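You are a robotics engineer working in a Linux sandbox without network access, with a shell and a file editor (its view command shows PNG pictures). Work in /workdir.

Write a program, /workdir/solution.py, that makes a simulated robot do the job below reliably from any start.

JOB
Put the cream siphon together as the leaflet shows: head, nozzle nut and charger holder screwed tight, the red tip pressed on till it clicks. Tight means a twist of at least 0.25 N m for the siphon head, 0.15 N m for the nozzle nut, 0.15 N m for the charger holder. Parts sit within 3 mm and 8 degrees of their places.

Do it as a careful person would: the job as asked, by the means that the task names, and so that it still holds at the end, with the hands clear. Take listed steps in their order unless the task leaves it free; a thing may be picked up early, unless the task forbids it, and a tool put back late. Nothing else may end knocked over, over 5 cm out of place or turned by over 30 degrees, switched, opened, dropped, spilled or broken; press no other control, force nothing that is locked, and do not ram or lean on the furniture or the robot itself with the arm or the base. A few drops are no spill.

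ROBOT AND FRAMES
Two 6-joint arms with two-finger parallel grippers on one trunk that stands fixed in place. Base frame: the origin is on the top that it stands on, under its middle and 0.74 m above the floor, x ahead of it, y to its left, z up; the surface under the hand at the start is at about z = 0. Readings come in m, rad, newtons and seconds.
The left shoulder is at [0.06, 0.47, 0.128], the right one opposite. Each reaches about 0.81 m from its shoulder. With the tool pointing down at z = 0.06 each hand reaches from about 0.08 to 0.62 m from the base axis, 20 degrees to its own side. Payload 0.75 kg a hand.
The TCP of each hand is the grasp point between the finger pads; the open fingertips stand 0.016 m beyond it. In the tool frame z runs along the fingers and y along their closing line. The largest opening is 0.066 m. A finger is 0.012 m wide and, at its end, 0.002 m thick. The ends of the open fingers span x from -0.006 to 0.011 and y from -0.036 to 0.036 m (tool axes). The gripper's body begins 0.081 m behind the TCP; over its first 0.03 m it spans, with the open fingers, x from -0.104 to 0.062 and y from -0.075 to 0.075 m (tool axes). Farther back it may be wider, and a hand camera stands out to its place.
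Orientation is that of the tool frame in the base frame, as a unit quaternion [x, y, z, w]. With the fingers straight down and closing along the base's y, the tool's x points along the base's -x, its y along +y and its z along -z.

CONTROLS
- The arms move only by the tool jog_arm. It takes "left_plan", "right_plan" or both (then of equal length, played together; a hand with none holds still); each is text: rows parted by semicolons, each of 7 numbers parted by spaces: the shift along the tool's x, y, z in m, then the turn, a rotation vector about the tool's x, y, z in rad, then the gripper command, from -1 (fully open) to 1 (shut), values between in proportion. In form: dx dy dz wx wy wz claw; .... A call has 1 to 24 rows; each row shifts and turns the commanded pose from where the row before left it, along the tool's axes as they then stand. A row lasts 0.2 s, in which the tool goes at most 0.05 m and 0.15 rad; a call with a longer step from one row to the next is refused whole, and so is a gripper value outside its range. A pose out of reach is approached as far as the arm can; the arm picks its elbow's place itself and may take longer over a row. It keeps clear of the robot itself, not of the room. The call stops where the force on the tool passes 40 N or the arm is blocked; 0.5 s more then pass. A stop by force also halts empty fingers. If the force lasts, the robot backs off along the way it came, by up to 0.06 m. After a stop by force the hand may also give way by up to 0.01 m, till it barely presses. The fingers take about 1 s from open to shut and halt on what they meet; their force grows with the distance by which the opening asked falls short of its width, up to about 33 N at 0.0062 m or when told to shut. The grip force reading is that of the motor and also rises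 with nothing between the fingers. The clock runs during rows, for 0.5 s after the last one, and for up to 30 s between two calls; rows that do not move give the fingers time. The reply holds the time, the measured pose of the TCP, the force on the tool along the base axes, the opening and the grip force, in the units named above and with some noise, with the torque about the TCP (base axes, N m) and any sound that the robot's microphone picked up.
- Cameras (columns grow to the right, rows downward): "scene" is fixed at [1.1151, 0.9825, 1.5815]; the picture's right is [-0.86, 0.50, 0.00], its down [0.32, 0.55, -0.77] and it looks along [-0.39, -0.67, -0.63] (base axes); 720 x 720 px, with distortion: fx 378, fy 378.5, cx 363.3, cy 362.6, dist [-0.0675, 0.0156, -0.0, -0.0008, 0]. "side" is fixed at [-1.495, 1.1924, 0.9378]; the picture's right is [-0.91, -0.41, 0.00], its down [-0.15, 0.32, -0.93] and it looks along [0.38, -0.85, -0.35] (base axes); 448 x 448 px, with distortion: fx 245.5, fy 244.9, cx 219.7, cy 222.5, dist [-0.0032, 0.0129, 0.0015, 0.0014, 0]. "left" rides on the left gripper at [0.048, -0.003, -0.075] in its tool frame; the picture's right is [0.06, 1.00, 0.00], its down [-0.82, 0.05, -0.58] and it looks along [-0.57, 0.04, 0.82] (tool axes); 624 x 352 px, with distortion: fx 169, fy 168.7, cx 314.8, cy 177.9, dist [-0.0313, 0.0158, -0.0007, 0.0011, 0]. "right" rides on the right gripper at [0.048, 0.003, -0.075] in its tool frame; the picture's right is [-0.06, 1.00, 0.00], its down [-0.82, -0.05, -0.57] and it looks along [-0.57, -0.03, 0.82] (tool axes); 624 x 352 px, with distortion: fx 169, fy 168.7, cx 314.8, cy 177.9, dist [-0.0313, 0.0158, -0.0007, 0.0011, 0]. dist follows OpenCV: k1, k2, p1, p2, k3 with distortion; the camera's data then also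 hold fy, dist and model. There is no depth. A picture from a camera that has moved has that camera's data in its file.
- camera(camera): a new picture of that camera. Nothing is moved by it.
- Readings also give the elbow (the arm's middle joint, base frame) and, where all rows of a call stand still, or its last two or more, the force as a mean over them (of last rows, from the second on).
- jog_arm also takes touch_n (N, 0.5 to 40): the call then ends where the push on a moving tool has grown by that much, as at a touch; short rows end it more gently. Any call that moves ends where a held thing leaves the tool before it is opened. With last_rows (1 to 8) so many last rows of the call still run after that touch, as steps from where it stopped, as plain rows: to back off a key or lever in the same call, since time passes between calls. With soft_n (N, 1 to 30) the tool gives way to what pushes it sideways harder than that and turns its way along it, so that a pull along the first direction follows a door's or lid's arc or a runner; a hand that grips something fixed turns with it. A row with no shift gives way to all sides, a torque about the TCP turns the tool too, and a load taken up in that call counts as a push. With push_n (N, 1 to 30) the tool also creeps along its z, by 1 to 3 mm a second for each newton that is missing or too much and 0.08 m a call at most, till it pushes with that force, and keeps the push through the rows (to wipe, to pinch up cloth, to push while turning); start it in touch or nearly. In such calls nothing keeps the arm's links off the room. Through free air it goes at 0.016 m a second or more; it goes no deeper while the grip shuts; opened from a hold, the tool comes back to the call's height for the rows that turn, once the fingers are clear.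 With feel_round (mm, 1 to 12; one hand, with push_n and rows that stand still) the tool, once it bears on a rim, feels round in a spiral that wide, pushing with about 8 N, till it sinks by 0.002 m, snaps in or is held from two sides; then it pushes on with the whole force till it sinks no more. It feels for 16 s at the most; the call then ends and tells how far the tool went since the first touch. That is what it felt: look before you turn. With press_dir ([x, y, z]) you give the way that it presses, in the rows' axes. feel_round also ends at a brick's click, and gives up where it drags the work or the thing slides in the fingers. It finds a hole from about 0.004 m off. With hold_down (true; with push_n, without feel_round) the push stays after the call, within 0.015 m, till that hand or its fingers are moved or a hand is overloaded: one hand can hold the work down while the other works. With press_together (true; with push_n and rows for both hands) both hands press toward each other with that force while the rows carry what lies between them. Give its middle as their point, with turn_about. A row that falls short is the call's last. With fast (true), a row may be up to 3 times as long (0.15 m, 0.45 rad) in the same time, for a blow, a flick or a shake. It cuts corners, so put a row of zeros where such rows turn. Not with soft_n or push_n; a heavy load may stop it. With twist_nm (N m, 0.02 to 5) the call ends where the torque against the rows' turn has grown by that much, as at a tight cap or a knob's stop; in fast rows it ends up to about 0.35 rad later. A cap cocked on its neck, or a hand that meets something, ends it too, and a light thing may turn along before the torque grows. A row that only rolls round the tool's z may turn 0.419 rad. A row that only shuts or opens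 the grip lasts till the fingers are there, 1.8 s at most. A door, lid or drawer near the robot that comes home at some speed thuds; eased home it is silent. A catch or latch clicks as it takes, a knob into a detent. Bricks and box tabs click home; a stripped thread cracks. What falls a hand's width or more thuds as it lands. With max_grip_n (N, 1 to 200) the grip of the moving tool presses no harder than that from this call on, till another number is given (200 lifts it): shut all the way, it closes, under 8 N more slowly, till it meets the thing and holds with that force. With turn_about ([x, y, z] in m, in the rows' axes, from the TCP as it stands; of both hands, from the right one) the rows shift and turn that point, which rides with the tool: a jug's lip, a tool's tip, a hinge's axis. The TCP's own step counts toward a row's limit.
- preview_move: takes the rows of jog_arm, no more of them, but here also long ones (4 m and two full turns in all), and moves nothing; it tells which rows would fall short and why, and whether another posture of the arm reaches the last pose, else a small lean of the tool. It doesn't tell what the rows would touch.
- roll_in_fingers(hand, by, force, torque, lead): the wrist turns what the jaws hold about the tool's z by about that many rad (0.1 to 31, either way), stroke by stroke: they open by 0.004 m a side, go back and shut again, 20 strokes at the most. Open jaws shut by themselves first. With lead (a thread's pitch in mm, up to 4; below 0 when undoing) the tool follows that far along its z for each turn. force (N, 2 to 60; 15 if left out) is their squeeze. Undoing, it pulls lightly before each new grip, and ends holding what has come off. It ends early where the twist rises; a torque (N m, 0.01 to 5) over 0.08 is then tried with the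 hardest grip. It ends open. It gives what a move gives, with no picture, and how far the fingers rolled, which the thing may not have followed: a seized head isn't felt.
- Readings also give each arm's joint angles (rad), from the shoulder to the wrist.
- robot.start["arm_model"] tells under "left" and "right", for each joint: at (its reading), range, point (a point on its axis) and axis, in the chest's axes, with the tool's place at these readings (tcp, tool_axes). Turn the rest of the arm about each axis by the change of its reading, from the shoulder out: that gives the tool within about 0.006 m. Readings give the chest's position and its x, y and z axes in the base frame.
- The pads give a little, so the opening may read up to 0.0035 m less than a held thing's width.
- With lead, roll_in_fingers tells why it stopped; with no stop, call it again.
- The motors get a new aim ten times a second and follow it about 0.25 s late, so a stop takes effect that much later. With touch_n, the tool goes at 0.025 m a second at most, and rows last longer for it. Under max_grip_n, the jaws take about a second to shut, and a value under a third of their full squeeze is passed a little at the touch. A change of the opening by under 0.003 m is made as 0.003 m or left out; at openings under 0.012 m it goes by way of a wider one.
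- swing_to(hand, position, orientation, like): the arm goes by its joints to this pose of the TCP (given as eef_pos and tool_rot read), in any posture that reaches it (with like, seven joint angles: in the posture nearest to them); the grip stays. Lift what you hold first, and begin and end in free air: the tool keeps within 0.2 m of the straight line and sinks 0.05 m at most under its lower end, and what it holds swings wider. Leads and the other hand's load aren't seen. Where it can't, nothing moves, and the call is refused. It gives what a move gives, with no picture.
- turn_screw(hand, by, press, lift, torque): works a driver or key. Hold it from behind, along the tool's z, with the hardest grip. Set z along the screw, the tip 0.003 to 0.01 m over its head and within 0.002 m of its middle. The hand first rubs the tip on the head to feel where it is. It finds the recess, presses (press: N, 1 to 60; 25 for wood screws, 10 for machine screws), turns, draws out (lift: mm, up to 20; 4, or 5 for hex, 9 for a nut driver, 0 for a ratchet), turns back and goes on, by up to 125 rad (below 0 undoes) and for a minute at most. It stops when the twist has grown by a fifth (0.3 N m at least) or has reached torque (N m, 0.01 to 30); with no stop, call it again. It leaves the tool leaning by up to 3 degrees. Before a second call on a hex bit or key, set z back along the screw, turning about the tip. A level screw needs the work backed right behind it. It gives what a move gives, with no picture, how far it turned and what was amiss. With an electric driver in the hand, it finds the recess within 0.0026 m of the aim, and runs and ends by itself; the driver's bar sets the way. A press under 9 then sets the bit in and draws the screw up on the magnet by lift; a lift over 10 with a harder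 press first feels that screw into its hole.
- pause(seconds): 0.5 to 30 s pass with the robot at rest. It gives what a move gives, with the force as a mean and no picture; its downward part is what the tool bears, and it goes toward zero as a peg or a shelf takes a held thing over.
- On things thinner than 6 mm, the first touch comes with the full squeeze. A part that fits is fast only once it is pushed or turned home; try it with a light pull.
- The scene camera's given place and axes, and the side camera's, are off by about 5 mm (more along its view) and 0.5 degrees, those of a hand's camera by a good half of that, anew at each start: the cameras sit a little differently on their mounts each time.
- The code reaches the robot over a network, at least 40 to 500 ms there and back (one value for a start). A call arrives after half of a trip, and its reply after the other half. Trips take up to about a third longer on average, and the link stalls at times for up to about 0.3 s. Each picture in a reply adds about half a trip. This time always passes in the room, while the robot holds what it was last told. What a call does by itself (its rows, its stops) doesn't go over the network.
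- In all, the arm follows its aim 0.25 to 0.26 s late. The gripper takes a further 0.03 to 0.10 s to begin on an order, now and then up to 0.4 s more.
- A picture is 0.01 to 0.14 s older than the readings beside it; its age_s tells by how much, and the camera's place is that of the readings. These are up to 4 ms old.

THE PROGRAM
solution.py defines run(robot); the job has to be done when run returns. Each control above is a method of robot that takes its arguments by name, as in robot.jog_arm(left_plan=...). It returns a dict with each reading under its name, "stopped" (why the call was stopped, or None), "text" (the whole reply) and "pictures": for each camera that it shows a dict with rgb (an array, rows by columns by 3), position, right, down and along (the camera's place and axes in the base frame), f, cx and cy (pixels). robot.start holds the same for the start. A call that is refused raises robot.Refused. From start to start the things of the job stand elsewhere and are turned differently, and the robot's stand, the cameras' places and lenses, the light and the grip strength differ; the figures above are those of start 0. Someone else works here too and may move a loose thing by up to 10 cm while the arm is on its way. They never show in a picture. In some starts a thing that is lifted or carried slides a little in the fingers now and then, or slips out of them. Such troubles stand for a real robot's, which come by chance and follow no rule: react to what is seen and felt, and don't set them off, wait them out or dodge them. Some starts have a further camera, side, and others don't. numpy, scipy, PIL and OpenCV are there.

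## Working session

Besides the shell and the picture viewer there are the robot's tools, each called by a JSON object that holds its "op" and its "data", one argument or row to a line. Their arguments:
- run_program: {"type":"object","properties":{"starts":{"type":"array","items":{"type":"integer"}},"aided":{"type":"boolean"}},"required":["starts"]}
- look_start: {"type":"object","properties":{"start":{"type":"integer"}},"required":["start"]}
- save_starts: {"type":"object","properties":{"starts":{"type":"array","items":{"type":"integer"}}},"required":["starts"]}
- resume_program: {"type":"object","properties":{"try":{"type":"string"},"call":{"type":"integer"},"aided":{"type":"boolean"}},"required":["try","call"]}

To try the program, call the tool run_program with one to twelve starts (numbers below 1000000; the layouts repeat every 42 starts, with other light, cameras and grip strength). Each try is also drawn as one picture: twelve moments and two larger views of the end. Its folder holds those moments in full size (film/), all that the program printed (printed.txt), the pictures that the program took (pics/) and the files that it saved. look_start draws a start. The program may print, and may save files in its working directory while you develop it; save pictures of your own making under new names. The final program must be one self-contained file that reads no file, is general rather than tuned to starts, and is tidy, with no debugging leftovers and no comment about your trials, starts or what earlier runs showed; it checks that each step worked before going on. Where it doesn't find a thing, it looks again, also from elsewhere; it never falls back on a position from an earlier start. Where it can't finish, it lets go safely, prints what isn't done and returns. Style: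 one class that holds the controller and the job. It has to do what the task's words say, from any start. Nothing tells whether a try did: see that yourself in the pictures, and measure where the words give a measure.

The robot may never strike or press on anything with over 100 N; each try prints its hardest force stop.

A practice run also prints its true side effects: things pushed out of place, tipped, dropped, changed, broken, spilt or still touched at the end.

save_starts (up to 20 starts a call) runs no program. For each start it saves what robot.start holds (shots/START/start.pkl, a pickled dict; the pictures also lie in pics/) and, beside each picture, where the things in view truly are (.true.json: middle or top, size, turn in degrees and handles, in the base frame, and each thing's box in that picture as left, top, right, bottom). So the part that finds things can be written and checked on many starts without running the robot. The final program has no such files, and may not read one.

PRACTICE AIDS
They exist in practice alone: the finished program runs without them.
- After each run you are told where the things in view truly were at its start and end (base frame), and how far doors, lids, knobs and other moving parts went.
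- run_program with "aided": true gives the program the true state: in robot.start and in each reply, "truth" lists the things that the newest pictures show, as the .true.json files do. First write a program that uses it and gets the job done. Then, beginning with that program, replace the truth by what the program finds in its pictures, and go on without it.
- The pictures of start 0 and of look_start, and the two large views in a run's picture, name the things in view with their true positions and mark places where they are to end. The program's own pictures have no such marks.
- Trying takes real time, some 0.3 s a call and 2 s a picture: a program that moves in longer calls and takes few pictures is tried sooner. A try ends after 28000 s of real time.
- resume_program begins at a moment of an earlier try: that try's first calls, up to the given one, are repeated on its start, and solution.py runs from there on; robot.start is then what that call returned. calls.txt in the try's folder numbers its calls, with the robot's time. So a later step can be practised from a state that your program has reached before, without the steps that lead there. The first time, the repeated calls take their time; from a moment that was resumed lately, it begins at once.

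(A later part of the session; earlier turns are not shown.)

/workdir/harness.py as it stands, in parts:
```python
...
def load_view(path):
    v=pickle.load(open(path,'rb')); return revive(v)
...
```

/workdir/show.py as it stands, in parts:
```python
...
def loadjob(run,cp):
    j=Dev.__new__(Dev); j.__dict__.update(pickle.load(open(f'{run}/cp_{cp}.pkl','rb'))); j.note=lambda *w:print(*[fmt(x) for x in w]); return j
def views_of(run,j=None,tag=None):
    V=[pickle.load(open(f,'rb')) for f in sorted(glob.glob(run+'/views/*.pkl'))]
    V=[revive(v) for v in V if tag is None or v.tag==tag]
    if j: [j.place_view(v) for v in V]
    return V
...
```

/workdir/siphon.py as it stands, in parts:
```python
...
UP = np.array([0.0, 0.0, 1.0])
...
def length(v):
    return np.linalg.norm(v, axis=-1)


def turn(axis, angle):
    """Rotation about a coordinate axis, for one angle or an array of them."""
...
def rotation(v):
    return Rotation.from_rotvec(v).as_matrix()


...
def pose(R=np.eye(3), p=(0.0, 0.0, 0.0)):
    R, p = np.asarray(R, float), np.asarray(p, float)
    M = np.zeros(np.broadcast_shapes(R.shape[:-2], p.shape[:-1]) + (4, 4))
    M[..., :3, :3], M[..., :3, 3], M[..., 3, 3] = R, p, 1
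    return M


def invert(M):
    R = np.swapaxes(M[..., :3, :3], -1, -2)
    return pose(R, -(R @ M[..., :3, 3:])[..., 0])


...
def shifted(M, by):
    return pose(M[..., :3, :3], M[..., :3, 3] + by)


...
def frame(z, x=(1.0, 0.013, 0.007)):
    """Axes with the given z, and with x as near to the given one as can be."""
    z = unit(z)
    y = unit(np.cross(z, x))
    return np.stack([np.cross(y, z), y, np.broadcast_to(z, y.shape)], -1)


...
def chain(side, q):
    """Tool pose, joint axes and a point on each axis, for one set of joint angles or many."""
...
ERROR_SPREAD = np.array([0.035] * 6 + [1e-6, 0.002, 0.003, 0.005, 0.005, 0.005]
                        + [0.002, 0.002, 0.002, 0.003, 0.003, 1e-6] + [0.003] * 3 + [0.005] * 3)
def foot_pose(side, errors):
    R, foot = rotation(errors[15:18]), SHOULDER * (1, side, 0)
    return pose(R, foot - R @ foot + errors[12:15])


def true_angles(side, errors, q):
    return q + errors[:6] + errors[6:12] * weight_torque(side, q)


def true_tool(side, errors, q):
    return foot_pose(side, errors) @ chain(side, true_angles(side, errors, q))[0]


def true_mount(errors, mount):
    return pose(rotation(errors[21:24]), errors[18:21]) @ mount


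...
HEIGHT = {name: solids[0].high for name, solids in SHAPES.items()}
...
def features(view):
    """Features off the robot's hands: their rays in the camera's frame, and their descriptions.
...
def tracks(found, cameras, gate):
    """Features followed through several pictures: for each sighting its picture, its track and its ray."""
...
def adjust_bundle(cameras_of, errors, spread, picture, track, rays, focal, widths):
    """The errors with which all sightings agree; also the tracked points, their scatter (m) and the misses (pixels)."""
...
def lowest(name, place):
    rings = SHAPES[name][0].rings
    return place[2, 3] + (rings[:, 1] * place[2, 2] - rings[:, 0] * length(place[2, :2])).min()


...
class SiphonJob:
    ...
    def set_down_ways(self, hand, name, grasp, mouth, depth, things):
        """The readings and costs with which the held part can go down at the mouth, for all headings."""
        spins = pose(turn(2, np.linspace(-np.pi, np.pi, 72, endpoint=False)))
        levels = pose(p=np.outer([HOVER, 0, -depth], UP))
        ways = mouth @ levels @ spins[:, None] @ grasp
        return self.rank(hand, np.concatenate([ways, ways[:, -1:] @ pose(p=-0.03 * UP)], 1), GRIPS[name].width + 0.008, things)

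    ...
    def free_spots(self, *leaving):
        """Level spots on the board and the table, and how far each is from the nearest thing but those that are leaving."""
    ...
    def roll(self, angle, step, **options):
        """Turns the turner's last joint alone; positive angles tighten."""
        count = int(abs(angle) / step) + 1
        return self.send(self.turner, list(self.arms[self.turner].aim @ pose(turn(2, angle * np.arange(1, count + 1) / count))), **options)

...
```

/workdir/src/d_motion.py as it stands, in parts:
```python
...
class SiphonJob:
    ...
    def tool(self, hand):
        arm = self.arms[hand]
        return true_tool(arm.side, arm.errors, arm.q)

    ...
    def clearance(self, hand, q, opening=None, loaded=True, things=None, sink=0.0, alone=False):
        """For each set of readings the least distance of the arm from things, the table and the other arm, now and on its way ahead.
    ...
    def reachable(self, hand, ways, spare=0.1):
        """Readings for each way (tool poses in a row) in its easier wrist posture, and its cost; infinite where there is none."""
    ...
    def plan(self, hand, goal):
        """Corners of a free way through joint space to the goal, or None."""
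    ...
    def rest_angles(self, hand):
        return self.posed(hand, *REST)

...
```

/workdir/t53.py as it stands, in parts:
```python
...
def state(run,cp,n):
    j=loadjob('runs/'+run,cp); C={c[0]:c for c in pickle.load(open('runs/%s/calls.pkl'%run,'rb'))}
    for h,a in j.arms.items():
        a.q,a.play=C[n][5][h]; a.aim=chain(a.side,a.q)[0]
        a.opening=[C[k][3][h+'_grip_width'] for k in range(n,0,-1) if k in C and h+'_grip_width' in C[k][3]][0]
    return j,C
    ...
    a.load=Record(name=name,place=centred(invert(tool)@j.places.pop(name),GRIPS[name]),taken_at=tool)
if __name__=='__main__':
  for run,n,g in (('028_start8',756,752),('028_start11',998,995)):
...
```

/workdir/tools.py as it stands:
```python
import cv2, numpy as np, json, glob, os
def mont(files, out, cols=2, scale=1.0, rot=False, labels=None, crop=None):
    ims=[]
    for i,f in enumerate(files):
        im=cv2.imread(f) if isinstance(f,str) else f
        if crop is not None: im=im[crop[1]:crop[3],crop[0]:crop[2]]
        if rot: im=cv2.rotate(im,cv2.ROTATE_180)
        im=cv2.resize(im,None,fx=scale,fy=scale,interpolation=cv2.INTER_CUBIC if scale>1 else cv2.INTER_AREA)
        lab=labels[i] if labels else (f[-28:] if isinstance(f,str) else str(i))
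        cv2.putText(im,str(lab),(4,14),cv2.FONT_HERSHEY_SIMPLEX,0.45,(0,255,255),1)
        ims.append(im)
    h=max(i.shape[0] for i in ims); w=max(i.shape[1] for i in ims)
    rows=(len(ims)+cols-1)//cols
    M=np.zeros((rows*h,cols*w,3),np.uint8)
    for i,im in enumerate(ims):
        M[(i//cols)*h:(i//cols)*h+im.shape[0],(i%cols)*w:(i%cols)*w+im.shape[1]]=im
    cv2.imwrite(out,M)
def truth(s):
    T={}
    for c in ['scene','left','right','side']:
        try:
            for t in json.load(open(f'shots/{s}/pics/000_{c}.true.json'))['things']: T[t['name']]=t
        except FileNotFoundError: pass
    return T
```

View /workdir/v/a.png

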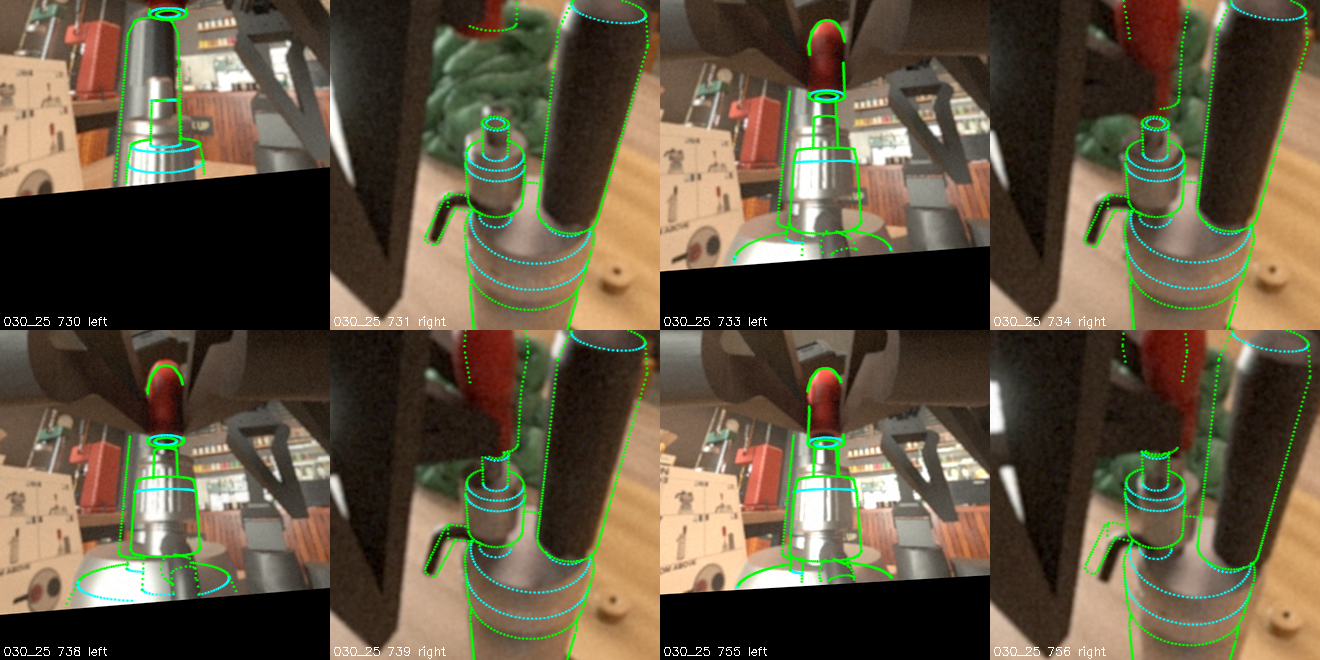

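```bash
cd /workdir && grep -h "calibrated\|gap" runs/030_start25/log.txt | cut -c1-200; cat > t57.py <<'E'
from t53 import *
run='030_start25'
j,C=state(run,'before_tip',763); v=load_view('runs/%s/views/0755.pkl'%run); a=j.arms['left']; j.places=dict(v.places)
print(a.errors.reshape(4,6)); print(j.arms['right'].errors.reshape(4,6))
a.load=Record(name='tip',place=invert(true_tool(1,a.errors,v.readings['left']))@v.held['tip'],taken_at=true_tool(1,a.errors,C[721][5]['left'][0]))
print(a.load.place)
load=a.load
R=(load.taken_at@load.place)[:3,:3]; R=frame(R[:,2]*(1,1,0),R[:,0]); resting=pose(R,-R[:,2]*HEIGHT['tip']/2); resting=shifted(resting,-lowest('tip',resting)*UP)
print(resting@invert(load.place))
spots,free=j.free_spots()
for spot in spots[np.argsort(length(spots-(0.27,0.1,0))-5*free.clip(max=0.11))[:20:4]]:
    g=resting@invert(load.place)
    ways=pose(p=spot)@pose(turn(2,np.linspace(-np.pi,np.pi,72)))[:,None]@g
    q,c=j.reachable('left',ways); print(spot,c.min(),j.clearance('left',q[np.isfinite(c),0],0.023,False,j.places,0.003,True).max(), j.set_down_ways('left','tip',g,pose(p=spot),0.0,j.places)[1].min())
    q,c=j.set_down_ways('left','tip',g,pose(p=spot),0.0,j.places)
    if np.isfinite(c.min()): print(q[c.argmin(),0], j.plan('left',q[c.argmin(),0]) is not None, j.clearance('left',q[c.argmin(),0]))
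print(j.tool('right')[:3,3], j.plan('right',j.rest_angles('right')))
E
python t57.py
```

```text
[47 79s cpu6] calibrated 256 0.3178 [24. 14. 50.  8. 37. 38.  4. 28. 14. 66. 36. 65.  4. 21. 66. 40. 50. 21. 18. 54. 98. 71.]
[47 79s cpu7] calibrated 373 0.3431 [ 40.  25.  71.  14.  50.  51.  17.  49.  25.  74.  52.  76.  13.  35.  79.  58.  65.  35.  29.  66. 110.  88.]
[47 79s cpu8] calibrated 334 0.2979 [ 38.  22.  64.  12.  43.  45.  10.  49.  24.  70.  48.  78.  13.  35.  83.  56.  59.  37.  27.  60. 108.  89.]
[47 79s cpu18] gap -9.337e-05
[[-0.0314 -0.0163 -0.0366  0.0588  0.0525 -0.0553]
 [-0.      0.0005  0.0125 -0.0103 -0.0115  0.0054]
 [ 0.0001  0.0008  0.0002  0.0007 -0.0011  0.    ]
 [-0.0032 -0.0039  0.0022  0.0033  0.0039  0.0011]]
[[ 0.0086  0.0011 -0.0075 -0.0004  0.0114  0.0324]
 [-0.      0.      0.0008 -0.0001  0.0008  0.0007]
 [-0.0001 -0.0008 -0.     -0.0009  0.0011  0.    ]
 [ 0.0023 -0.0021 -0.0029  0.0008  0.0008  0.0007]]
[[-0.0281  0.0278 -0.9992  0.017 ]
 [-0.1605  0.9865  0.032  -0.0011]
 [ 0.9866  0.1613 -0.0233  0.0046]
 [ 0.      0.      0.      1.    ]]
[[-0.0774 -0.9843 -0.1589  0.    ]
 [-0.9966  0.0808 -0.0154 -0.0017]
 [ 0.028   0.1572 -0.9872  0.0133]
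 [ 0.      0.      0.      1.    ]]
[0.295 0.135 0.01 ] 0.19802058481034363 -0.0019135975595767933 inf
[0.325 0.09  0.01 ] 0.21065558673512058 -0.0019125175855989737 inf
[0.325 0.135 0.01 ] 0.19699291885292086 -0.0019164560416660347 inf
[0.34 0.09 0.01] 0.21137561034315236 -0.0019089689344424189 inf
[0.31 0.03 0.01] 0.23252855876840656 -0.0018803159537974156 inf
[ 0.2368 -0.4207  0.2836] [array([ 0.2648, -0.552 ,  1.9071,  0.001 ,  1.7769, -0.0589])]
```

```bash
cd /workdir && cat > t58.py <<'E'
from show import *
import sys
np.set_printoptions(precision=1,linewidth=200,suppress=True)
for d in sorted(sum((glob.glob('runs/%s_start*'%a) for a in sys.argv[1:]),[])):
    j=loadjob(d,'before_bottle'); L=[l.split() for l in open(d+'/log.txt') if 'calibrated' in l]
    print(d[5:].ljust(12),L[-1][4],L[-1][5][:4],*[' '.join('%4.0f'%x for x in a.errors[:6]*1000)+' |'+' '.join('%5.1f'%x for x in a.errors[7:12]*1000)+' ||' for a in j.arms.values()])
E
python t58.py 022 024 028 030
```

```text
022_start1   493 0.26   20   -8   -4  -54  -13   -1 |  0.0   0.4   0.9  -2.0   4.3 ||   -5   -4   -5   12    5   11 | -0.1  -1.0  -3.0  -2.0   0.2 ||
022_start2   408 0.25   12  -11   -9   10  -49    7 | -0.1  -1.1   5.6  -1.5   7.9 ||  -17   -4   -1   -0    3  -10 | -0.0  -0.2   0.1   0.4  -2.0 ||
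022_start3   475 0.28  -10   -3  -10   16   21  -26 |  0.3   1.4  -3.5  -4.3   4.8 ||  -18    5    3   62  -13   12 | -0.1  -0.7  -2.4  -0.1  -1.5 ||
022_start4   441 0.24    8    9   -1  -47    3  -58 |  0.2  -0.0   2.7  -1.3   2.0 ||    7    0    2  -15  -10  -52 | -0.1  -0.9   0.3  -0.7  -1.8 ||
024_start1   479 0.26   20  -10   -2  -53  -15   -1 |  0.3   0.0   0.3   0.4   5.4 ||   -7   -3   -4   13    5   10 |  0.1  -0.9  -0.2  -0.7  -3.0 ||
024_start10  368 0.29   14  -12   -0  -31   -3   11 | -0.2  -0.1  -1.5   0.5   5.0 ||   16   12  -18  -67   11    6 |  0.0   2.6   0.4  -4.2   6.3 ||
024_start11  345 0.26  -14   -2   -8   48   17  -28 |  0.3   1.1  -1.5  -3.0   8.9 ||   10   12  -13  -38   20  -19 | -0.0   1.8  -0.8  -1.8  -3.9 ||
024_start12  449 0.26  -12   -2    8   41   -6   19 |  0.1  -0.8   0.9  -0.4   2.2 ||   -8   -2    3   27    2   10 |  0.2   0.1  -0.2  -0.3   4.5 ||
024_start13  272 0.26  -15   -3   -7   73  -11   -9 |  0.1  -0.2   0.9   2.1   4.3 ||  -12   -1   -1    7   15  -29 |  0.2   0.9  -0.2   0.2   2.5 ||
024_start14  297 0.26    6    3  -14  -55   41   29 | -0.6   3.5  -5.8  -5.3  -0.0 ||  -10    9   13   85  -30  -37 | -0.3  -3.3  -5.3  -0.6  -1.5 ||
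024_start15  581 0.26   15   -1   -2  -55  -10  -13 |  0.4   0.4   4.3  -0.5   1.9 ||  -11   -3  -28   37   12  -10 |  0.1   3.8  -0.2  -5.8   2.9 ||
024_start5   430 0.26  -24   -3  -10   83   16  -68 |  0.6   4.0   1.5  -4.4   7.8 ||    2    3    8  -25   30   17 | -0.4  -0.3  -3.7  -3.3  -0.6 ||
024_start6   401 0.26    9   -5  -12  -17   36    6 |  0.1   1.2  -3.1  -3.0   1.9 ||   12   10  -10  -41   27  -86 | -0.5   2.8  -6.2  -6.7  -1.1 ||
024_start7   496 0.27   13   -7   -2  -23   -8   79 |  0.4  -1.4   1.2   1.1   6.0 ||  -16  -10  -11   20   21  -83 |  0.4   2.9   0.8  -1.8   7.4 ||
024_start8   438 0.29    4   -3    5  -19  -39   46 |  0.2  -2.0  -1.9  -4.9  -1.3 ||    3   -2   -5  -28  -32  -37 |  0.5   2.4   3.7  -4.7   4.3 ||
024_start9   507 0.26  -29   -0   -2   77    8   29 |  0.4   0.8   1.2  -1.6   5.7 ||  -10  -10  -10   44   -2   25 |  0.2   1.4  -0.9  -2.9  -3.0 ||
028_start11  340 0.27  -14   -4   -5   48   17  -28 |  0.3   0.5  -0.4  -0.4   8.4 ||   10   14  -10  -38   21  -19 | -0.0   0.6   2.8   2.8  -3.1 ||
028_start13  293 0.25  -14   -4   -6   73  -12   -9 |  0.4   0.6   3.5   3.3   2.3 ||  -10   -0    7    7   17  -29 |  0.2  -1.3   1.2   2.3   5.5 ||
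028_start16  393 0.29  -14  -17  -14   17   34  -63 |  0.8   5.2   2.5  -3.3   5.6 ||   14   -0    6  -34  -14  -12 |  0.5   0.5  -0.7  -0.6  -0.7 ||
028_start17  436 0.26    9    1   -7   12  -26   -5 |  0.2   0.5   1.7  -3.8   7.9 ||  -18   -3   -5    8   26   35 |  0.1   1.4  -4.7  -5.2   1.7 ||
028_start18  364 0.26    7   -4    4  -20  -21   10 |  0.4  -0.6   0.1  -1.6   5.6 ||   12   -4   -6  -42   -1  -45 |  0.3  -0.2   2.4   2.3   0.6 ||
028_start19  345 0.25  -20    4   -4   43   17    2 |  0.4   0.6  -0.1   0.5   1.7 ||  -10   -4    6   48  -19  -31 | -0.0   1.2  -1.2  -2.5   0.8 ||
028_start20  623 0.27   -1   -0    4    1  -11  -22 |  0.1  -1.2  -2.5  -1.8  -0.7 ||    5    4   -7  -15    1 -122 |  0.1  -1.4   0.1   0.8  -0.9 ||
028_start21  379 0.31  -17  -18  -16   27   41  -80 |  0.8   6.2  -0.5  -6.6   3.4 ||   -3   -0  -21   31   21   47 | -0.2   3.5  -1.8  -2.6   3.7 ||
028_start22  396 0.25   -1    4   -9  -16    3   -0 |  0.2   0.8   1.4  -2.5   2.1 ||    6   -5    7   -7  -36   81 |  0.3   0.0   0.5  -0.8  -0.4 ||
028_start23  396 0.27   19    4    5  -30    5   85 |  0.1  -0.0  -2.3   0.0   1.6 ||    5    1   -8  -38   61  -31 | -1.0   2.7 -11.4  -5.9  -4.1 ||
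028_start24  402 0.27  -22  -13  -22   52   23  -28 |  0.5   5.1   2.5  -6.3   7.7 ||   -5   -0    7   23  -16  -68 | -0.2  -0.5  -1.9  -2.0  -8.0 ||
028_start8   423 0.28    5   -5   12  -20  -40   47 |  0.5  -3.0   1.0  -2.2  -1.3 ||    3    0   -7  -27  -31  -38 |  0.4   1.9   2.8  -3.6   2.6 ||
030_start17  478 0.26    9    1  -10   12  -27   -5 |  0.0   1.5   0.2  -6.6   0.2 ||  -17   -3   -8    7   26   36 |  0.1   2.5  -4.0  -6.5  -0.7 ||
030_start20  604 0.27   -2    1    1    1  -10  -22 |  0.0  -1.1  -2.6  -2.1  -6.5 ||    4    7   -8  -15    1 -122 |  0.0  -1.6   0.7  -0.4   2.2 ||
030_start23  383 0.27   19    4    6  -30    6   85 | -0.0  -0.8   0.2   1.8   0.7 ||    6    3  -10  -39   60  -31 | -1.2   3.1  -9.2  -2.9  -3.6 ||
030_start25  334 0.29  -31  -16  -37   59   53  -55 |  0.5  12.5 -10.3 -11.5   5.4 ||    9    1   -7   -0   11   32 |  0.0   0.8  -0.1   0.8   0.7 ||
030_start26  451 0.28   11   -3   15  -26  -14   40 |  0.3  -1.8   1.4   2.8  -0.1 ||  -16   -1   -8   33   14  -32 |  0.2   3.1  -0.8  -1.5   5.3 ||
030_start27  417 0.26    8    0   -8    1  -17   44 |  0.1   1.0  -0.6  -4.2   2.6 ||    4    3    2  -40   10  -85 |  0.1  -0.4  -1.6  -1.9  -2.6 ||
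030_start28  388 0.30  -14  -16  -32   21   60   24 |  0.5   9.8  -3.9  -7.7  12.4 ||   -0   -0    4   15   18   29 |  0.0   1.2  -3.6  -3.1   3.5 ||
030_start29  449 0.30   -2  -22   -3    0   29   -1 |  0.5   4.7  -5.1  -3.6   3.7 ||   21    7  -13  -71   33    3 | -0.6   1.9  -3.5   0.9 -12.4 ||
030_start30  370 0.31  -18  -17  -23   45   30    8 |  1.0   5.7   5.3  -1.5  10.2 ||    7    9   -5  -12   10  -15 |  0.3  -1.8  -0.3  -2.7   4.1 ||
030_start31  428 0.27   29   -6   -4 -120   -1  -16 |  0.3   1.6   1.8   1.4   1.9 ||    6    8  -10    5  -32   56 | -0.2   0.7   2.0  -0.9   2.6 ||
030_start32  466 0.25   -1    0    8   18  -46   32 |  0.4   0.3   1.8  -1.9   6.4 ||   24   -8  -12 -102    6   42 |  0.5   2.7  -0.9  -2.5  -0.2 ||
030_start33  388 0.27    8    3  -10  -18   12  -54 | -0.3  -0.1  -1.2  -1.2   0.1 ||    7    0   -2  -36   21   51 | -0.6   0.5  -1.4   2.9   6.9 ||
```

```bash
cd /workdir && cat > t59.py <<'E'
"""which further errors of the arm explain the survey better"""
from show import *
import sys
np.set_printoptions(precision=1,linewidth=220,suppress=True)
def data(d):
    f='cal/tr_%s.pkl'%d[5:]
    if os.path.exists(f): return pickle.load(open(f,'rb'))
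    j=loadjob(d,'before_bottle'); V=[v for v in views_of(d,j,'survey')]
    tr=tracks([features(v) for v in V],np.array([v.camera for v in V]),0.011)
    out=(j.arms,np.array([v.readings[v.hand] for v in V]),np.array([v.hand for v in V]),tr); pickle.dump(out,open(f,'wb')); return out
def full(side,e,x,q):
    a=true_angles(side,e,q)+x[:6]*(q-[1,0,1.6,0,1.5,0])+x[6:12]*(np.cos(q-[1,0,1.6,0,1.5,0])-1)
    T,axes,piv=chain(side,a)
    upper=turn(2,-side*a[:,0])@turn(1,a[:,1]); fore=upper@turn(1,a[:,2]-np.pi/2); roll=fore@turn(0,-side*a[:,3]); bent=roll@turn(1,a[:,4])
    for F,p,k in ((bent,piv[:,3],12),(roll,piv[:,3],18),(fore,piv[:,3],24),(upper,piv[:,2],30),(turn(2,-side*a[:,0]),piv[:,0],36)):
        M=pose(F,p); T=M@pose(rotation(x[k+3:k+6]),x[k:k+3])@invert(M)@T
    return foot_pose(side,e)@T
SETS={'none':{},'gain':{i:0.03 for i in range(6)},'gaincos':{i:0.03 for i in range(12)},'shift':{k+i:0.005 for k in (12,18,24,30,36) for i in range(3)},'tilt':{k+3+i:0.02 for k in (12,18,24,30,36) for i in range(3)}}
def solve(d,S,base=ERROR_SPREAD):
    arms,readings,hands,tr=data(d); idx=list(S); n=24+len(idx)
    def cameras_of(errors):
        C=np.zeros((len(hands),4,4))
        for (h,a),own in zip(arms.items(),errors.reshape(2,-1)):
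            x=np.zeros(42); x[idx]=own[24:]; C[hands==h]=full(a.side,own[:24],x,readings[hands==h])@true_mount(own[:24],a.mount)
        return C
    spread=np.tile(np.r_[base,list(S.values())],2); e=np.concatenate([np.r_[a.errors,np.zeros(len(idx))] for a in arms.values()])
    e,pts,sc,miss=adjust_bundle(cameras_of,e,spread,*tr,169,[1.5,1,0.7,0.5,0.5,0.5,0.5,0.5])
    return (0.25*np.log1p((miss/0.5)**2)/0.09).sum(),((e/spread)**2).sum(),e.reshape(2,-1)
if __name__=='__main__':
  for d in sys.argv[1:]:
    d='runs/'+d.replace('_','_start')
    for k,S in SETS.items():
        c,p,e=solve(d,S); print(d[5:],k,'%.0f + %.0f'%(c,p),'L',e[0,:6]*1000,e[0,7:12]*1000,e[0,24:]*1000)
E
python t59.py 030_25 030_28 028_21 030_20
```

```text
030_start25 none 2601 + 47 L [-31.  -17.  -35.4  58.8  52.3 -55.3] [  0.5  12.4 -10.5 -11.8   7.1] []
030_start25 gain 2546 + 46 L [-32.2 -14.1 -31.4  58.9  55.9 -55.9] [  0.2  10.5 -10.9 -13.    2.1] [ 2.7  0.6 -1.  -0.  -2.4  1.9]
030_start25 gaincos 2443 + 38 L [-35.4 -10.4 -21.2  62.5  56.7 -58.7] [-0.3  7.5 -7.3 -5.8  2.3] [  4.6 -10.8 -11.   -3.9  -1.5   1.3  -4.4  34.8 -31.9  39.7  13.5  -0.3]
030_start25 shift 2554 + 46 L [-33.3 -20.2 -31.1  60.1  54.  -55.6] [  0.4  12.  -12.7 -10.1   6.5] [ 0.8  0.2  0.6  0.6  0.2  0.5  0.6  0.2  1.3  0.1  0.2 -3.4 -2.   0.2 -0.7]
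030_start25 tilt 2460 + 30 L [-10.6  -5.6 -20.5  32.5  34.  -42.4] [ 1.1  6.4 -8.4 -9.3  3.6] [ 13.9  11.1  -1.  -10.6  11.1   1.2 -10.6   3.    3.5  -1.9  -6.7  15.    7.   -1.8   3.5]
030_start28 none 3188 + 42 L [-13.4 -13.  -33.3  20.5  60.3  23.7] [ 0.4  9.7 -0.9 -5.8 16. ] []
030_start28 gain 3110 + 48 L [-13.4  -0.1 -17.8  20.2  61.   24.5] [ -3.1   7.6  -7.4 -15.6  12.7] [  0.8  12.5  -9.8  -6.2 -15.8   0.6]
030_start28 gaincos 2880 + 52 L [-18.9   7.7 -30.8  26.4  70.5  14.4] [ -4.8   9.2  -5.  -12.8  -5.1] [  6.9  12.4 -16.9  -9.2 -10.9   0.5 -10.9  24.7 -25.2  51.5  13.2  -8.7]
030_start28 shift 3052 + 45 L [-15.  -25.3 -31.4  20.6  62.5  23.8] [ 1.1 12.4  2.2 -3.6 15. ] [ 4.6  0.1  4.6 -0.7  0.1 -0.1 -0.7 -0.2  2.6 -0.2 -0.2 -3.1 -0.5 -0.2  0.7]
030_start28 tilt 2860 + 32 L [  1.2  -5.8 -13.3   6.9  40.   17.3] [ 1.   3.7 -0.7 -4.5 14.7] [-5.7 13.1 -5.2 -2.3 13.1  0.2 -2.3 -2.3  2.6 -2.3 -4.3 12.3  5.7 -1.9 -0.4]
028_start21 none 3140 + 35 L [-17.2 -18.2 -16.9  26.9  41.4 -79.9] [ 0.8  6.6 -0.4 -6.7  3.5] []
028_start21 gain 2911 + 71 L [-16.2  10.9  -2.4  26.4  45.1 -78.8] [ -6.5   5.5  -2.9 -21.    5.4] [  3.9  32.7 -12.6  -5.3 -24.9  -0.5]
028_start21 gaincos 2733 + 68 L [-20.   11.1 -10.5  31.8  50.7 -85.9] [ -6.4   6.4  -2.  -15.9  -3.9] [  8.3  26.5 -16.1 -10.4 -20.5  -0.6 -11.   13.9  -2.9  42.7  -4.4  -7.1]
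028_start21 shift 2946 + 43 L [-17.1 -19.5 -13.4  26.   42.9 -78.9] [ 0.9  7.5  8.8 -9.6  1.2] [-7.8  0.3  3.1 -0.1  0.3 -8.1 -0.1 -0.4  4.6 -1.1 -0.4 -3.5 -0.5 -0.4  0.1]
028_start21 tilt 2830 + 31 L [ -6.9  -7.1  -0.1   8.   27.2 -57.6] [ 0.9  0.8 -1.7 -1.8  8. ] [ 18.8   8.9  -9.5  -2.6   8.9 -10.   -2.6  -4.4   6.2  -1.3  -0.    6.4   2.6  -2.3   2.3]
030_start20 none 4268 + 27 L [ -1.8   0.6   1.5   1.5  -9.6 -22.1] [ 0.1 -1.3 -2.2 -2.  -4.7] []
030_start20 gain 4254 + 26 L [ -1.8   6.6  -2.1   1.5 -11.2 -22.2] [-1.4  0.6 -1.9 -2.6 -2.4] [-1.2  6.4 -2.9 -0.3 -1.3 -0.5]
030_start20 gaincos 4222 + 28 L [ -0.5   7.5  -2.7   1.  -12.5 -21. ] [-1.4  0.8  0.4 -3.5 -1. ] [-2.8  5.2 -3.   2.1 -1.  -0.5  3.   2.4 -4.6 -2.  11.1  1.3]
030_start20 shift 4246 + 22 L [ -1.7   2.4   5.7   1.1 -10.2 -22.1] [ 0.1 -2.5 -0.7 -3.1 -4.3] [-2.1 -0.1 -1.2  0.2 -0.1 -2.1  0.2 -0.   1.9 -0.3 -0.  -0.6  0.5 -0.  -0.6]
030_start20 tilt 4257 + 23 L [ -1.3   1.1  -4.1   1.7  -6.2 -16.5] [ 0.1 -0.5 -1.7 -2.7 -3. ] [ 5.4 -2.   0.8 -0.6 -2.  -1.  -0.6  4.4  0.7  0.4 -1.3 -0.2  0.7  0.4  0.4]
```

```bash
cd /workdir && cat > t60.py <<'E'
import t59
from t59 import *
def full(side,e,x,q):
    a=true_angles(side,e,q); T=chain(side,a)[0]
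    b=a.copy(); b[:,3:]=q[:,3:]; T0=chain(side,b)[0]; T1=chain(side,q)[0]
    T=shifted(T,-x[0]*(T-T0)[:,:3,3]-x[1]*(T-T1)[:,:3,3])
    T=pose(rotation(x[2:5])@T[:,:3,:3],T[:,:3,3])@pose(rotation(x[5:8]))
    return foot_pose(side,e)@T
t59.full=full
SETS={'none':{},'lam':{0:1.0},'lamall':{1:1.0},'base':{2:.03,3:.03,4:.03},'tool':{5:.03,6:.03,7:.03}}
for d in sys.argv[1:]:
    d='runs/'+d.replace('_','_start')
    for k,S in SETS.items():
        c,p,e=solve(d,S); print(d[5:],k,'%.0f + %.0f'%(c,p),'L',e[0,:6]*1000,e[0,7:12]*1000,e[0,24:]*1000,'R',e[1,24:]*1000)
E
python t60.py 030_25 030_28 028_21 030_23 030_31
```

```text
030_start25 none 2601 + 47 L [-31.  -17.  -35.4  58.8  52.3 -55.3] [  0.5  12.4 -10.5 -11.8   7.1] [] R []
030_start25 lam 2598 + 46 L [-30.8 -17.8 -35.   59.8  52.2 -55.3] [  0.6  12.6  -9.2 -10.8   7. ] [61.8] R [-0.2]
030_start25 lamall 2569 + 49 L [-34.6  -4.8 -40.3  56.6  53.9 -53. ] [  0.1  10.3 -11.7 -12.6   6.8] [-197.5] R [116.9]
030_start25 base 2495 + 45 L [-35.2  -6.3 -41.6  62.2  54.3 -48.8] [  0.8  10.8 -10.4  -9.    5.3] [ 12.1  -6.3 -13.5] R [ 4.7 -1.6  1.6]
030_start25 tool 2601 + 45 L [-31.  -17.  -35.4  58.8  52.3 -32.2] [  0.5  12.4 -10.5 -11.8   7.2] [ 3.6  3.9 23.6] R [ 0.6  0.9 13.8]
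030_start28 none 3188 + 42 L [-13.4 -13.  -33.3  20.5  60.3  23.7] [ 0.4  9.7 -0.9 -5.8 16. ] [] R []
030_start28 lam 3143 + 45 L [-12.7 -18.3 -30.7  21.7  60.8  24.1] [ 0.9 10.8  3.9 -2.2 15.2] [229.9] R [98.7]
030_start28 lamall 3143 + 66 L [  0.9 -21.6 -29.3  21.6  60.7  24.3] [ 1.  11.3  4.  -1.6 15.7] [214.3] R [69.4]
030_start28 base 2995 + 49 L [-17.7  -3.8 -39.8  24.   63.3  29.6] [ 1.2  8.6 -0.  -3.4 14.9] [ 16.1  -1.6 -11.7] R [ 1.2 -1.8  0.2]
030_start28 tool 3188 + 41 L [-13.4 -13.  -33.3  20.5  60.3  13.8] [ 0.4  9.7 -0.9 -5.8 16. ] [ -0.   -0.3 -10.1] R [-2.3  0.9 12.3]
028_start21 none 3140 + 35 L [-17.2 -18.2 -16.9  26.9  41.4 -79.9] [ 0.8  6.6 -0.4 -6.7  3.5] [] R []
028_start21 lam 3099 + 35 L [-16.4 -20.1 -17.7  28.7  42.2 -79.5] [ 1.   7.6  1.8 -5.7  3.9] [206.] R [211.2]
028_start21 lamall 3111 + 39 L [-24.  -17.  -16.2  26.8  41.2 -79.5] [ 0.7  6.1 -0.5 -6.5  3.9] [-29.5] R [211.3]
028_start21 base 3033 + 31 L [-19.5 -14.1 -17.4  29.6  43.3 -75.6] [ 1.2  5.  -0.8 -5.   4.8] [10.5 -5.7 -7.5] R [-0.8 -2.4  6.4]
028_start21 tool 3140 + 30 L [-17.2 -18.2 -16.9  26.9  41.4 -46.4] [ 0.8  6.5 -0.3 -6.7  3.4] [-6.3 -0.7 34.1] R [-0.3 -1.4 20.2]
030_start23 none 2736 + 40 L [ 18.5   3.9   6.1 -29.5   5.9  85.1] [-0.  -0.9 -0.1  1.7  0.2] [] R []
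030_start23 lam 2722 + 46 L [ 18.5   4.1   6.2 -29.3   5.9  85.1] [-0.  -1.  -0.1  1.7  0.4] [-18.6] R [82.1]
030_start23 lamall 2721 + 46 L [ 17.7   4.6   5.6 -29.8   6.1  85.4] [-0.  -1.  -0.2  1.8 -0.1] [38.1] R [93.6]
030_start23 base 2694 + 36 L [ 17.9   4.5   8.2 -29.4   6.   85.6] [-0.1 -1.6 -0.2  2.1 -0.1] [-0.9 -0.8 -1.2] R [-9.7 -0.8  2.8]
030_start23 tool 2736 + 35 L [ 18.5   4.    6.1 -29.5   5.9  49.5] [-0.  -0.9 -0.1  1.7  0.1] [ -6.3  -2.6 -36.4] R [ -3.3   2.2 -13.5]
030_start31 none 3121 + 38 L [  28.9   -6.7   -2.3 -120.    -1.2  -16.3] [ 0.4  1.5  2.1  1.9 -0.3] [] R []
030_start31 lam 3110 + 37 L [  28.9   -6.4   -2.5 -119.7   -1.1  -16.3] [ 0.3  1.4  2.1  1.5 -0.3] [-9.9] R [-302.9]
030_start31 lamall 3111 + 39 L [  32.9   -6.3   -3.3 -119.8   -1.1  -16.4] [ 0.3  1.6  1.8  1.3 -0.2] [-5.9] R [-294.7]
030_start31 base 3086 + 37 L [  28.    -5.1   -4.2 -119.1   -0.8  -15.8] [ 0.6  1.3  1.4  1.9 -1.2] [ 5.5  0.8 -1.2] R [-8.4 -0.4  1.7]
030_start31 tool 3121 + 35 L [  28.9   -6.7   -2.3 -120.    -1.2   -9.5] [ 0.4  1.5  2.2  1.9 -0.3] [ 2.4 -1.9  7. ] R [ 0.2  6.3 23.8]
```

```bash
cd /workdir && cat > t61.py <<'E'
from t59 import *
for d in sys.argv[1:]:
    d='runs/'+d.replace('_','_start'); arms,readings,hands,tr=data(d); n=len(hands)
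    def cameras_of(errors):
        C=np.zeros((n,4,4)); dq=errors[48:].reshape(n,6)
        for (h,a),own in zip(arms.items(),errors[:48].reshape(2,-1)): C[hands==h]=true_tool(a.side,own,(readings+dq)[hands==h])@true_mount(own,a.mount)
        return C
    B=ERROR_SPREAD.copy(); B[7:12]=[0.0005,0.0007,0.002,0.002,0.003]
    spread=np.r_[B,B,np.full(6*n,0.005)]; e=np.r_[np.concatenate([a.errors for a in arms.values()]),np.zeros(6*n)]
    e,pts,sc,miss=adjust_bundle(cameras_of,e,spread,*tr,169,[1.5,1,0.7,0.5,0.5,0.5,0.5,0.5])
    print(d,(0.25*np.log1p((miss/0.5)**2)/0.09).sum(),e[:6]*1000,e[24:30]*1000)
    for i in range(n): print(hands[i][0],' '.join('%5.2f'%x for x in readings[i]),'|',' '.join('%5.1f'%x for x in e[48+6*i:54+6*i]*1000),(tr[0]==i).sum())
E
python t61.py 030_25 030_28
```

```text
runs/030_start25 2235.619592325999 [-27.   -1.6   2.3  59.3  54.5 -52.3] [11.1  0.7 -2.8  1.2 10.2 37. ]
l  0.08 -0.65  2.06  0.25  1.15 -0.69 |  -1.9  -1.9   3.8   1.0  -0.5  -1.6 45
l -0.52 -0.55  2.24  0.50  1.78 -1.92 |   2.8   2.1  -3.7  -2.5   1.6   1.5 26
l  0.97 -0.92  2.02 -0.02  1.71 -1.53 |   3.1   2.5  -0.8   2.2  -6.2  -0.5 75
l  1.21 -1.09  2.42  0.03  1.11 -0.17 |   6.6  -0.8  -2.0   6.7   0.4  -1.9 20
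l  1.64 -0.62  2.21 -0.59  1.08  1.29 |   2.1  -0.7  -0.1   0.2  -0.1  -1.3 55
l  1.37 -0.28  2.02 -0.63  1.68 -0.24 |   0.0   1.8   2.0  -4.7   0.1   4.7 63
l  0.94  0.06  1.38 -0.38  1.90 -1.89 |  -4.9  -4.3  -0.9  -1.2   2.6   2.3 22
l  1.32  0.45  1.01 -0.35  1.57 -1.33 |  -4.4  -1.2   2.9  -1.3   1.7  -5.6 57
l  1.32  0.39  1.08  0.19  1.98  1.52 |  -3.9  -0.3   1.8   0.9   0.6  -0.4 28
l  0.98 -0.06  1.48  0.20  1.51  1.61 |  -1.2   1.1  -2.6   2.8   0.4   1.3 88
l  1.08  0.03  1.59 -0.25  1.36  1.03 |   1.1   1.7  -0.4  -2.8   0.5   0.3 53
r  0.11 -0.63  2.05  0.22  1.15 -0.66 |   0.3  -0.9  -2.4  -4.1   5.8   0.6 95
r -0.53 -0.56  2.24  0.53  1.78 -1.93 |   0.7  -0.4   3.3   0.9  -1.2  -2.4 19
r  1.00 -0.92  2.02 -0.03  1.70 -1.51 |   0.1   1.0  -2.5   2.8   2.3   1.2 42
r  1.20 -1.09  2.42  0.01  1.12 -0.16 |   0.8  -1.4  -0.8  -0.1   0.2  -2.3 99
r  1.60 -0.62  2.21 -0.55  1.08  1.25 |   1.7  -0.1   1.4  -2.6   0.1  -0.1 68
r  1.37 -0.29  2.03 -0.64  1.68 -0.23 |  -1.0  -1.9   2.8  -0.8  -2.8  -0.8 76
r  0.95  0.06  1.38 -0.38  1.90 -1.90 |   0.6   0.7  -0.3   1.9   0.9  -1.9 47
r  1.32  0.45  1.01 -0.35  1.57 -1.33 |   0.9   1.4  -0.5  -1.2  -3.3   2.0 35
r  1.32  0.39  1.08  0.19  1.99  1.53 |  -1.6   1.9  -0.3   0.3  -2.4   0.2 77
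r  0.99 -0.06  1.48  0.20  1.51  1.61 |  -2.0  -1.2   1.4   2.0  -0.8  -0.0 125
r  1.08  0.03  1.60 -0.25  1.36  1.02 |  -0.5   0.8  -2.1   0.8   1.4   4.3 100
runs/030_start28 2526.7465913870224 [-13.4  -4.1   3.9  22.8  58.8  26.3] [ 0.9 -6.8 14.2 14.8 17.6 27.4]
l  0.10 -0.65  2.06  0.24  1.14 -0.67 |  -1.4  -1.3   0.5  -1.4   4.0  -2.7 76
l -0.53 -0.55  2.24  0.52  1.78 -1.93 |   3.3   4.9  -2.9  -3.9   2.4   1.5 34
l  0.96 -0.91  2.03 -0.02  1.70 -1.53 |  -1.3   0.6  -0.3   6.4  -6.8   2.8 107
l  1.19 -1.10  2.41  0.03  1.12 -0.18 |   5.4  -3.3  -0.5   6.3  -5.0   1.9 61
l  1.65 -0.62  2.21 -0.59  1.08  1.29 |  -2.8   1.1  -0.6   0.5  -3.1  -0.2 124
l  1.37 -0.29  2.02 -0.63  1.68 -0.24 |  -0.2   0.1  -2.0  -3.1   2.3   0.6 93
l  0.95  0.06  1.38 -0.38  1.90 -1.90 |  -0.6   2.7   0.3  -3.0  -1.5   2.1 50
l  1.31  0.45  1.03 -0.34  1.57 -1.33 |  -2.6  -2.2   2.5  -2.7   2.3  -2.9 65
l  1.32  0.39  1.07  0.18  1.99  1.54 |  -1.8  -1.0   0.5   1.2   5.6  -2.8 77
l  0.98 -0.06  1.49  0.20  1.50  1.61 |   1.1  -0.9   0.8   0.5   0.9   0.2 127
l  1.08  0.03  1.59 -0.25  1.36  1.02 |   0.7  -0.8   1.8  -0.2   0.1   0.1 101
r  0.09 -0.63  2.05  0.25  1.15 -0.69 |  -0.5   0.3   0.2   1.2  -1.8   0.2 52
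r -0.52 -0.55  2.24  0.49  1.79 -1.91 |  -0.2  -0.3   0.5   3.3   0.5  -1.4 23
r  0.98 -0.93  2.02 -0.01  1.70 -1.53 |  -1.0   1.0  -1.5  -0.3   0.2   1.4 92
r  1.21 -1.09  2.41  0.02  1.11 -0.16 |   1.8  -4.6   0.8   1.0   0.1  -1.1 65
r  1.64 -0.62  2.21 -0.58  1.08  1.27 |   0.8   1.3  -1.7  -0.7  -1.0  -0.1 111
r  1.36 -0.29  2.02 -0.63  1.68 -0.24 |  -1.5  -0.8   2.7  -2.7  -2.5  -0.3 82
r  0.95  0.05  1.39 -0.38  1.90 -1.89 |  -0.0  -0.1  -1.1  -2.2   1.7   3.1 52
r  1.32  0.45  1.01 -0.35  1.58 -1.33 |   0.9   1.1   1.0  -2.3   2.6   2.5 61
r  1.32  0.39  1.07  0.18  1.98  1.53 |  -1.0   0.3  -0.1   2.7   1.4  -0.6 64
r  0.98 -0.06  1.49  0.20  1.51  1.61 |   0.1   2.2   0.1  -0.8  -2.0  -1.6 91
r  1.09  0.03  1.60 -0.25  1.36  1.03 |   0.5  -0.8  -0.7   1.2   1.2  -1.4 92
```

```bash
cd /workdir && cat > t62.py <<'E'
from t59 import *
from multiprocessing import Pool
def one(d):
    arms,readings,hands,tr=data(d); n=len(hands)
    def cameras_of(errors):
        C=np.zeros((n,4,4)); dq=errors[48:].reshape(n,6)
        for (h,a),own in zip(arms.items(),errors[:48].reshape(2,-1)): C[hands==h]=true_tool(a.side,own,(readings+dq)[hands==h])@true_mount(own,a.mount)
        return C
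    B=ERROR_SPREAD.copy(); B[7:18]=1e-6
    spread=np.r_[B,B,np.full(6*n,0.005)]; e=np.r_[np.concatenate([a.errors for a in arms.values()]),np.zeros(6*n)]
    e,pts,sc,miss=adjust_bundle(cameras_of,e,spread,*tr,169,[2,1.5,1,0.7,0.5,0.5,0.5,0.5,0.5])
    return d,readings,e
if __name__=='__main__':
    D=sorted(sum((glob.glob('runs/%s_start*'%a) for a in ('022','024','028','030')),[]))
    with Pool(2) as p: R=p.map(one,D)
    pickle.dump(R,open('cal/free.pkl','wb'))
E
python t62.py; cat > t63.py <<'E'
from t59 import *
R=[r for r in pickle.load(open('cal/free.pkl','rb')) if len(r[1])==22]
for name,k in (('left',0),('right',1)):
    X=np.array([r[2][24*k:24*k+6] for r in R]); Y=np.array([r[2][48:].reshape(22,6)[11*k:11*k+11]+r[2][24*k:24*k+6] for r in R])
    A=np.c_[X[:,3:]/0.05,np.ones(len(X))]; B=np.linalg.lstsq(A,Y.reshape(len(Y),-1),rcond=None)[0].reshape(4,11,6)
    res=(Y-np.tensordot(A,B,1)).std(0)
    print(name,len(X))
    for i in range(11): print(' '.join('%5.2f'%x for x in R[-1][1][11*k+i]),*['|'+' '.join('%5.1f'%x for x in B[j,i]*1000) for j in range(4)],'|',' '.join('%3.1f'%x for x in res[i]*1000))
E
python t63.py
```

```text
left 40
 0.09 -0.65  2.05  0.24  1.14 -0.68 |-14.5  -1.4  -1.1  51.1   0.2   0.5 | -9.4  -0.8   6.0  -0.5  51.2  -0.8 |  2.1   0.6   0.0  -0.7   0.3  50.2 | -1.0  -2.6  -2.4  -0.2   1.1   0.0 | 4.9 5.2 4.5 1.6 1.8 1.4
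-0.53 -0.56  2.24  0.52  1.78 -1.92 |-14.3  -1.2   0.0  51.0   0.7   0.8 | -8.1  -0.8   4.2  -1.9  50.8   0.2 |  1.1   1.2   0.8   0.2   0.3  49.4 | -0.0  -0.3  -2.6  -1.6   0.1   0.3 | 5.2 5.4 4.6 3.7 1.8 1.7
 1.00 -0.92  2.03 -0.04  1.70 -1.50 |-14.4  -1.7  -1.6  50.2  -1.0   0.1 |-10.0  -0.6   5.2   2.1  47.4   1.0 |  1.7   0.7   0.7   0.3   0.5  49.6 |  0.3  -0.8  -3.0   1.2  -1.4   0.1 | 5.4 5.6 4.5 1.4 1.9 1.1
 1.20 -1.09  2.41  0.02  1.12 -0.16 |-13.8  -1.4  -2.8  50.3  -0.4  -0.2 | -7.4  -3.0   5.2   2.1  50.4   0.6 |  1.3   0.3   1.6   0.1  -0.4  50.6 |  1.2  -0.7  -2.5   0.7  -3.6  -0.3 | 5.4 6.0 4.6 1.5 2.3 1.2
 1.59 -0.62  2.22 -0.55  1.07  1.23 |-13.4  -1.8  -2.1  49.1  -0.2  -0.1 |-10.3  -1.8   5.0   0.3  49.4  -0.3 |  0.6   1.8   0.4  -0.0  -0.6  49.7 |  0.4   0.0  -3.4  -0.0  -0.2  -0.6 | 4.7 6.4 5.0 1.0 1.4 1.2
 1.38 -0.29  2.02 -0.64  1.69 -0.22 |-13.3  -2.4  -1.6  49.3   0.7   0.1 | -9.1  -1.0   4.4  -1.4  49.7   1.0 |  1.8   0.5   1.6  -0.5  -0.8  50.5 |  0.8  -0.9  -2.5  -0.6   0.3  -0.3 | 4.8 5.5 5.1 1.2 1.8 1.7
 0.95  0.06  1.38 -0.39  1.89 -1.89 |-14.2  -1.4  -1.1  49.3  -0.1  -0.5 | -9.9  -1.6   4.9  -0.3  49.4   1.0 |  2.6   1.1   1.0  -0.3  -0.1  50.8 |  0.9  -1.1  -1.6   0.0   1.0   1.6 | 4.7 6.1 4.7 1.8 1.5 2.0
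 1.32  0.46  1.00 -0.35  1.59 -1.34 |-13.8  -3.6   0.2  49.5   0.6  -0.1 |-10.7  -2.1   5.3   0.4  50.9  -1.4 |  1.9   0.8   0.2   0.3   0.3  50.0 |  0.5  -1.5  -1.9  -0.3   0.8  -0.9 | 5.1 5.7 5.3 2.1 1.6 1.3
 1.31  0.38  1.08  0.19  1.97  1.53 |-14.4  -2.9  -0.6  50.1   0.2   0.3 | -9.8  -1.4   6.2  -0.6  50.5  -0.8 |  1.8   0.5   0.9   0.3   0.5  50.6 | -0.1  -0.9  -2.5   0.8   1.6  -0.3 | 5.3 5.5 4.9 1.3 1.4 1.7
 0.99 -0.05  1.48  0.20  1.51  1.62 |-14.8  -2.4  -1.2  50.7  -0.3  -0.1 | -9.9  -1.0   5.2   0.7  50.7  -0.6 |  1.5   0.5   1.1   0.3   0.4  49.9 |  0.9  -1.3  -1.7   0.1  -0.1   0.8 | 5.2 5.7 4.7 1.1 1.2 1.4
 1.08  0.02  1.61 -0.25  1.35  1.02 |-14.3  -2.8  -0.9  50.5  -0.4  -0.6 | -8.8  -1.7   5.9  -0.7  50.7   0.1 |  1.4   0.1   1.6   0.0  -0.4  49.8 |  0.6  -0.6  -2.8  -0.0   0.5  -0.5 | 4.9 5.9 5.1 1.2 1.4 1.8
right 40
 0.12 -0.64  2.07  0.23  1.13 -0.66 |-15.6  -5.5   3.4  51.0   1.0   0.8 | -7.4   0.1   5.0  -0.6  50.1  -0.2 | -0.0  -1.5   1.5  -0.3  -0.3  49.7 |  0.3   1.1  -3.8  -0.1  -0.4   0.6 | 6.5 5.0 7.7 2.4 2.0 1.6
-0.53 -0.55  2.23  0.51  1.79 -1.93 |-16.1  -5.8   4.1  50.7   1.1  -0.1 | -8.3  -1.9   4.5  -1.3  50.0  -1.3 |  0.2  -1.4   1.7  -0.0  -0.2  50.2 | -0.3   1.2  -2.7   0.3  -0.1  -1.1 | 6.2 5.4 8.2 3.6 1.9 1.6
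 0.95 -0.93  2.03 -0.01  1.70 -1.54 |-15.8  -4.7   3.2  50.2  -1.0   0.4 | -9.3  -0.2   4.3   2.9  50.1   1.7 |  0.2  -1.7   1.2   0.1   0.3  49.7 |  0.1   1.2  -4.3   0.3   0.8   0.3 | 6.3 4.9 7.7 1.8 1.6 1.2
 1.23 -1.09  2.41  0.01  1.12 -0.15 |-15.4  -5.4   3.2  49.8  -1.2  -0.1 | -8.2  -2.4   5.3   1.6  50.0   1.3 |  0.6  -1.4   1.2   0.1  -0.4  49.6 |  1.3  -0.4  -2.1   0.6  -1.2  -1.0 | 6.0 5.2 7.3 1.4 2.2 1.2
 1.63 -0.62  2.21 -0.58  1.08  1.27 |-14.7  -6.4   2.4  49.7   0.2  -0.2 | -9.7  -1.2   4.3  -0.1  49.1   0.5 |  0.3  -1.5   1.0   0.1   0.3  49.9 |  1.2   1.4  -2.8  -0.8  -0.1  -0.1 | 6.0 5.5 7.7 1.2 1.6 1.4
 1.37 -0.29  2.03 -0.64  1.68 -0.23 |-14.8  -6.7   3.8  49.0  -0.9   0.3 | -9.2  -2.0   4.0  -0.9  49.7   0.3 |  0.3  -1.0   1.3  -0.2  -0.1  50.2 | -0.6   2.2  -2.9  -0.8  -0.5  -0.6 | 6.0 5.2 8.0 1.4 1.5 1.4
 0.94  0.06  1.39 -0.38  1.89 -1.89 |-15.1  -6.1   3.6  49.7  -0.7  -0.2 | -9.4  -0.6   3.0  -0.4  50.6  -1.2 |  0.6  -1.7   1.9  -0.3   0.1  50.6 |  1.0   0.8  -3.4  -0.5   1.3   1.3 | 6.6 4.7 8.0 1.8 1.8 2.1
 1.32  0.46  1.00 -0.35  1.59 -1.34 |-14.8  -7.7   5.3  49.7   0.8  -0.1 | -7.6  -2.5   5.4  -1.0  50.8   1.8 |  0.1  -1.4   1.6   0.4  -0.1  50.3 |  0.9   2.2  -3.5  -1.0  -0.3   0.1 | 6.1 4.9 8.2 2.4 1.6 1.6
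 1.31  0.38  1.08  0.19  1.97  1.54 |-15.4  -7.0   4.4  49.8   0.5  -0.1 | -8.1  -2.2   5.8  -0.6  49.8  -0.9 | -0.0  -1.5   1.3   0.6   0.1  50.3 | -0.9   1.3  -2.5   0.9   0.3   0.1 | 6.3 4.5 7.6 1.8 1.6 1.8
 0.98 -0.06  1.48  0.20  1.51  1.60 |-15.6  -6.2   4.2  50.5   0.0  -0.4 | -8.9  -2.3   5.6   0.7  49.5  -1.5 |  0.4  -1.6   1.7  -0.4  -0.1  50.5 | -0.5   2.1  -3.9   1.0   0.4  -0.1 | 6.4 4.6 7.8 1.3 1.6 2.0
 1.09  0.03  1.59 -0.26  1.36  1.04 |-15.1  -6.9   4.1  50.9   0.1  -0.3 | -8.2  -2.1   3.9  -0.3  51.2  -0.3 |  0.0  -1.6   1.5  -0.1   0.3  50.0 | -0.4   2.1  -3.7   0.1  -0.2   0.4 | 6.1 4.7 7.8 1.1 1.2 1.6
```

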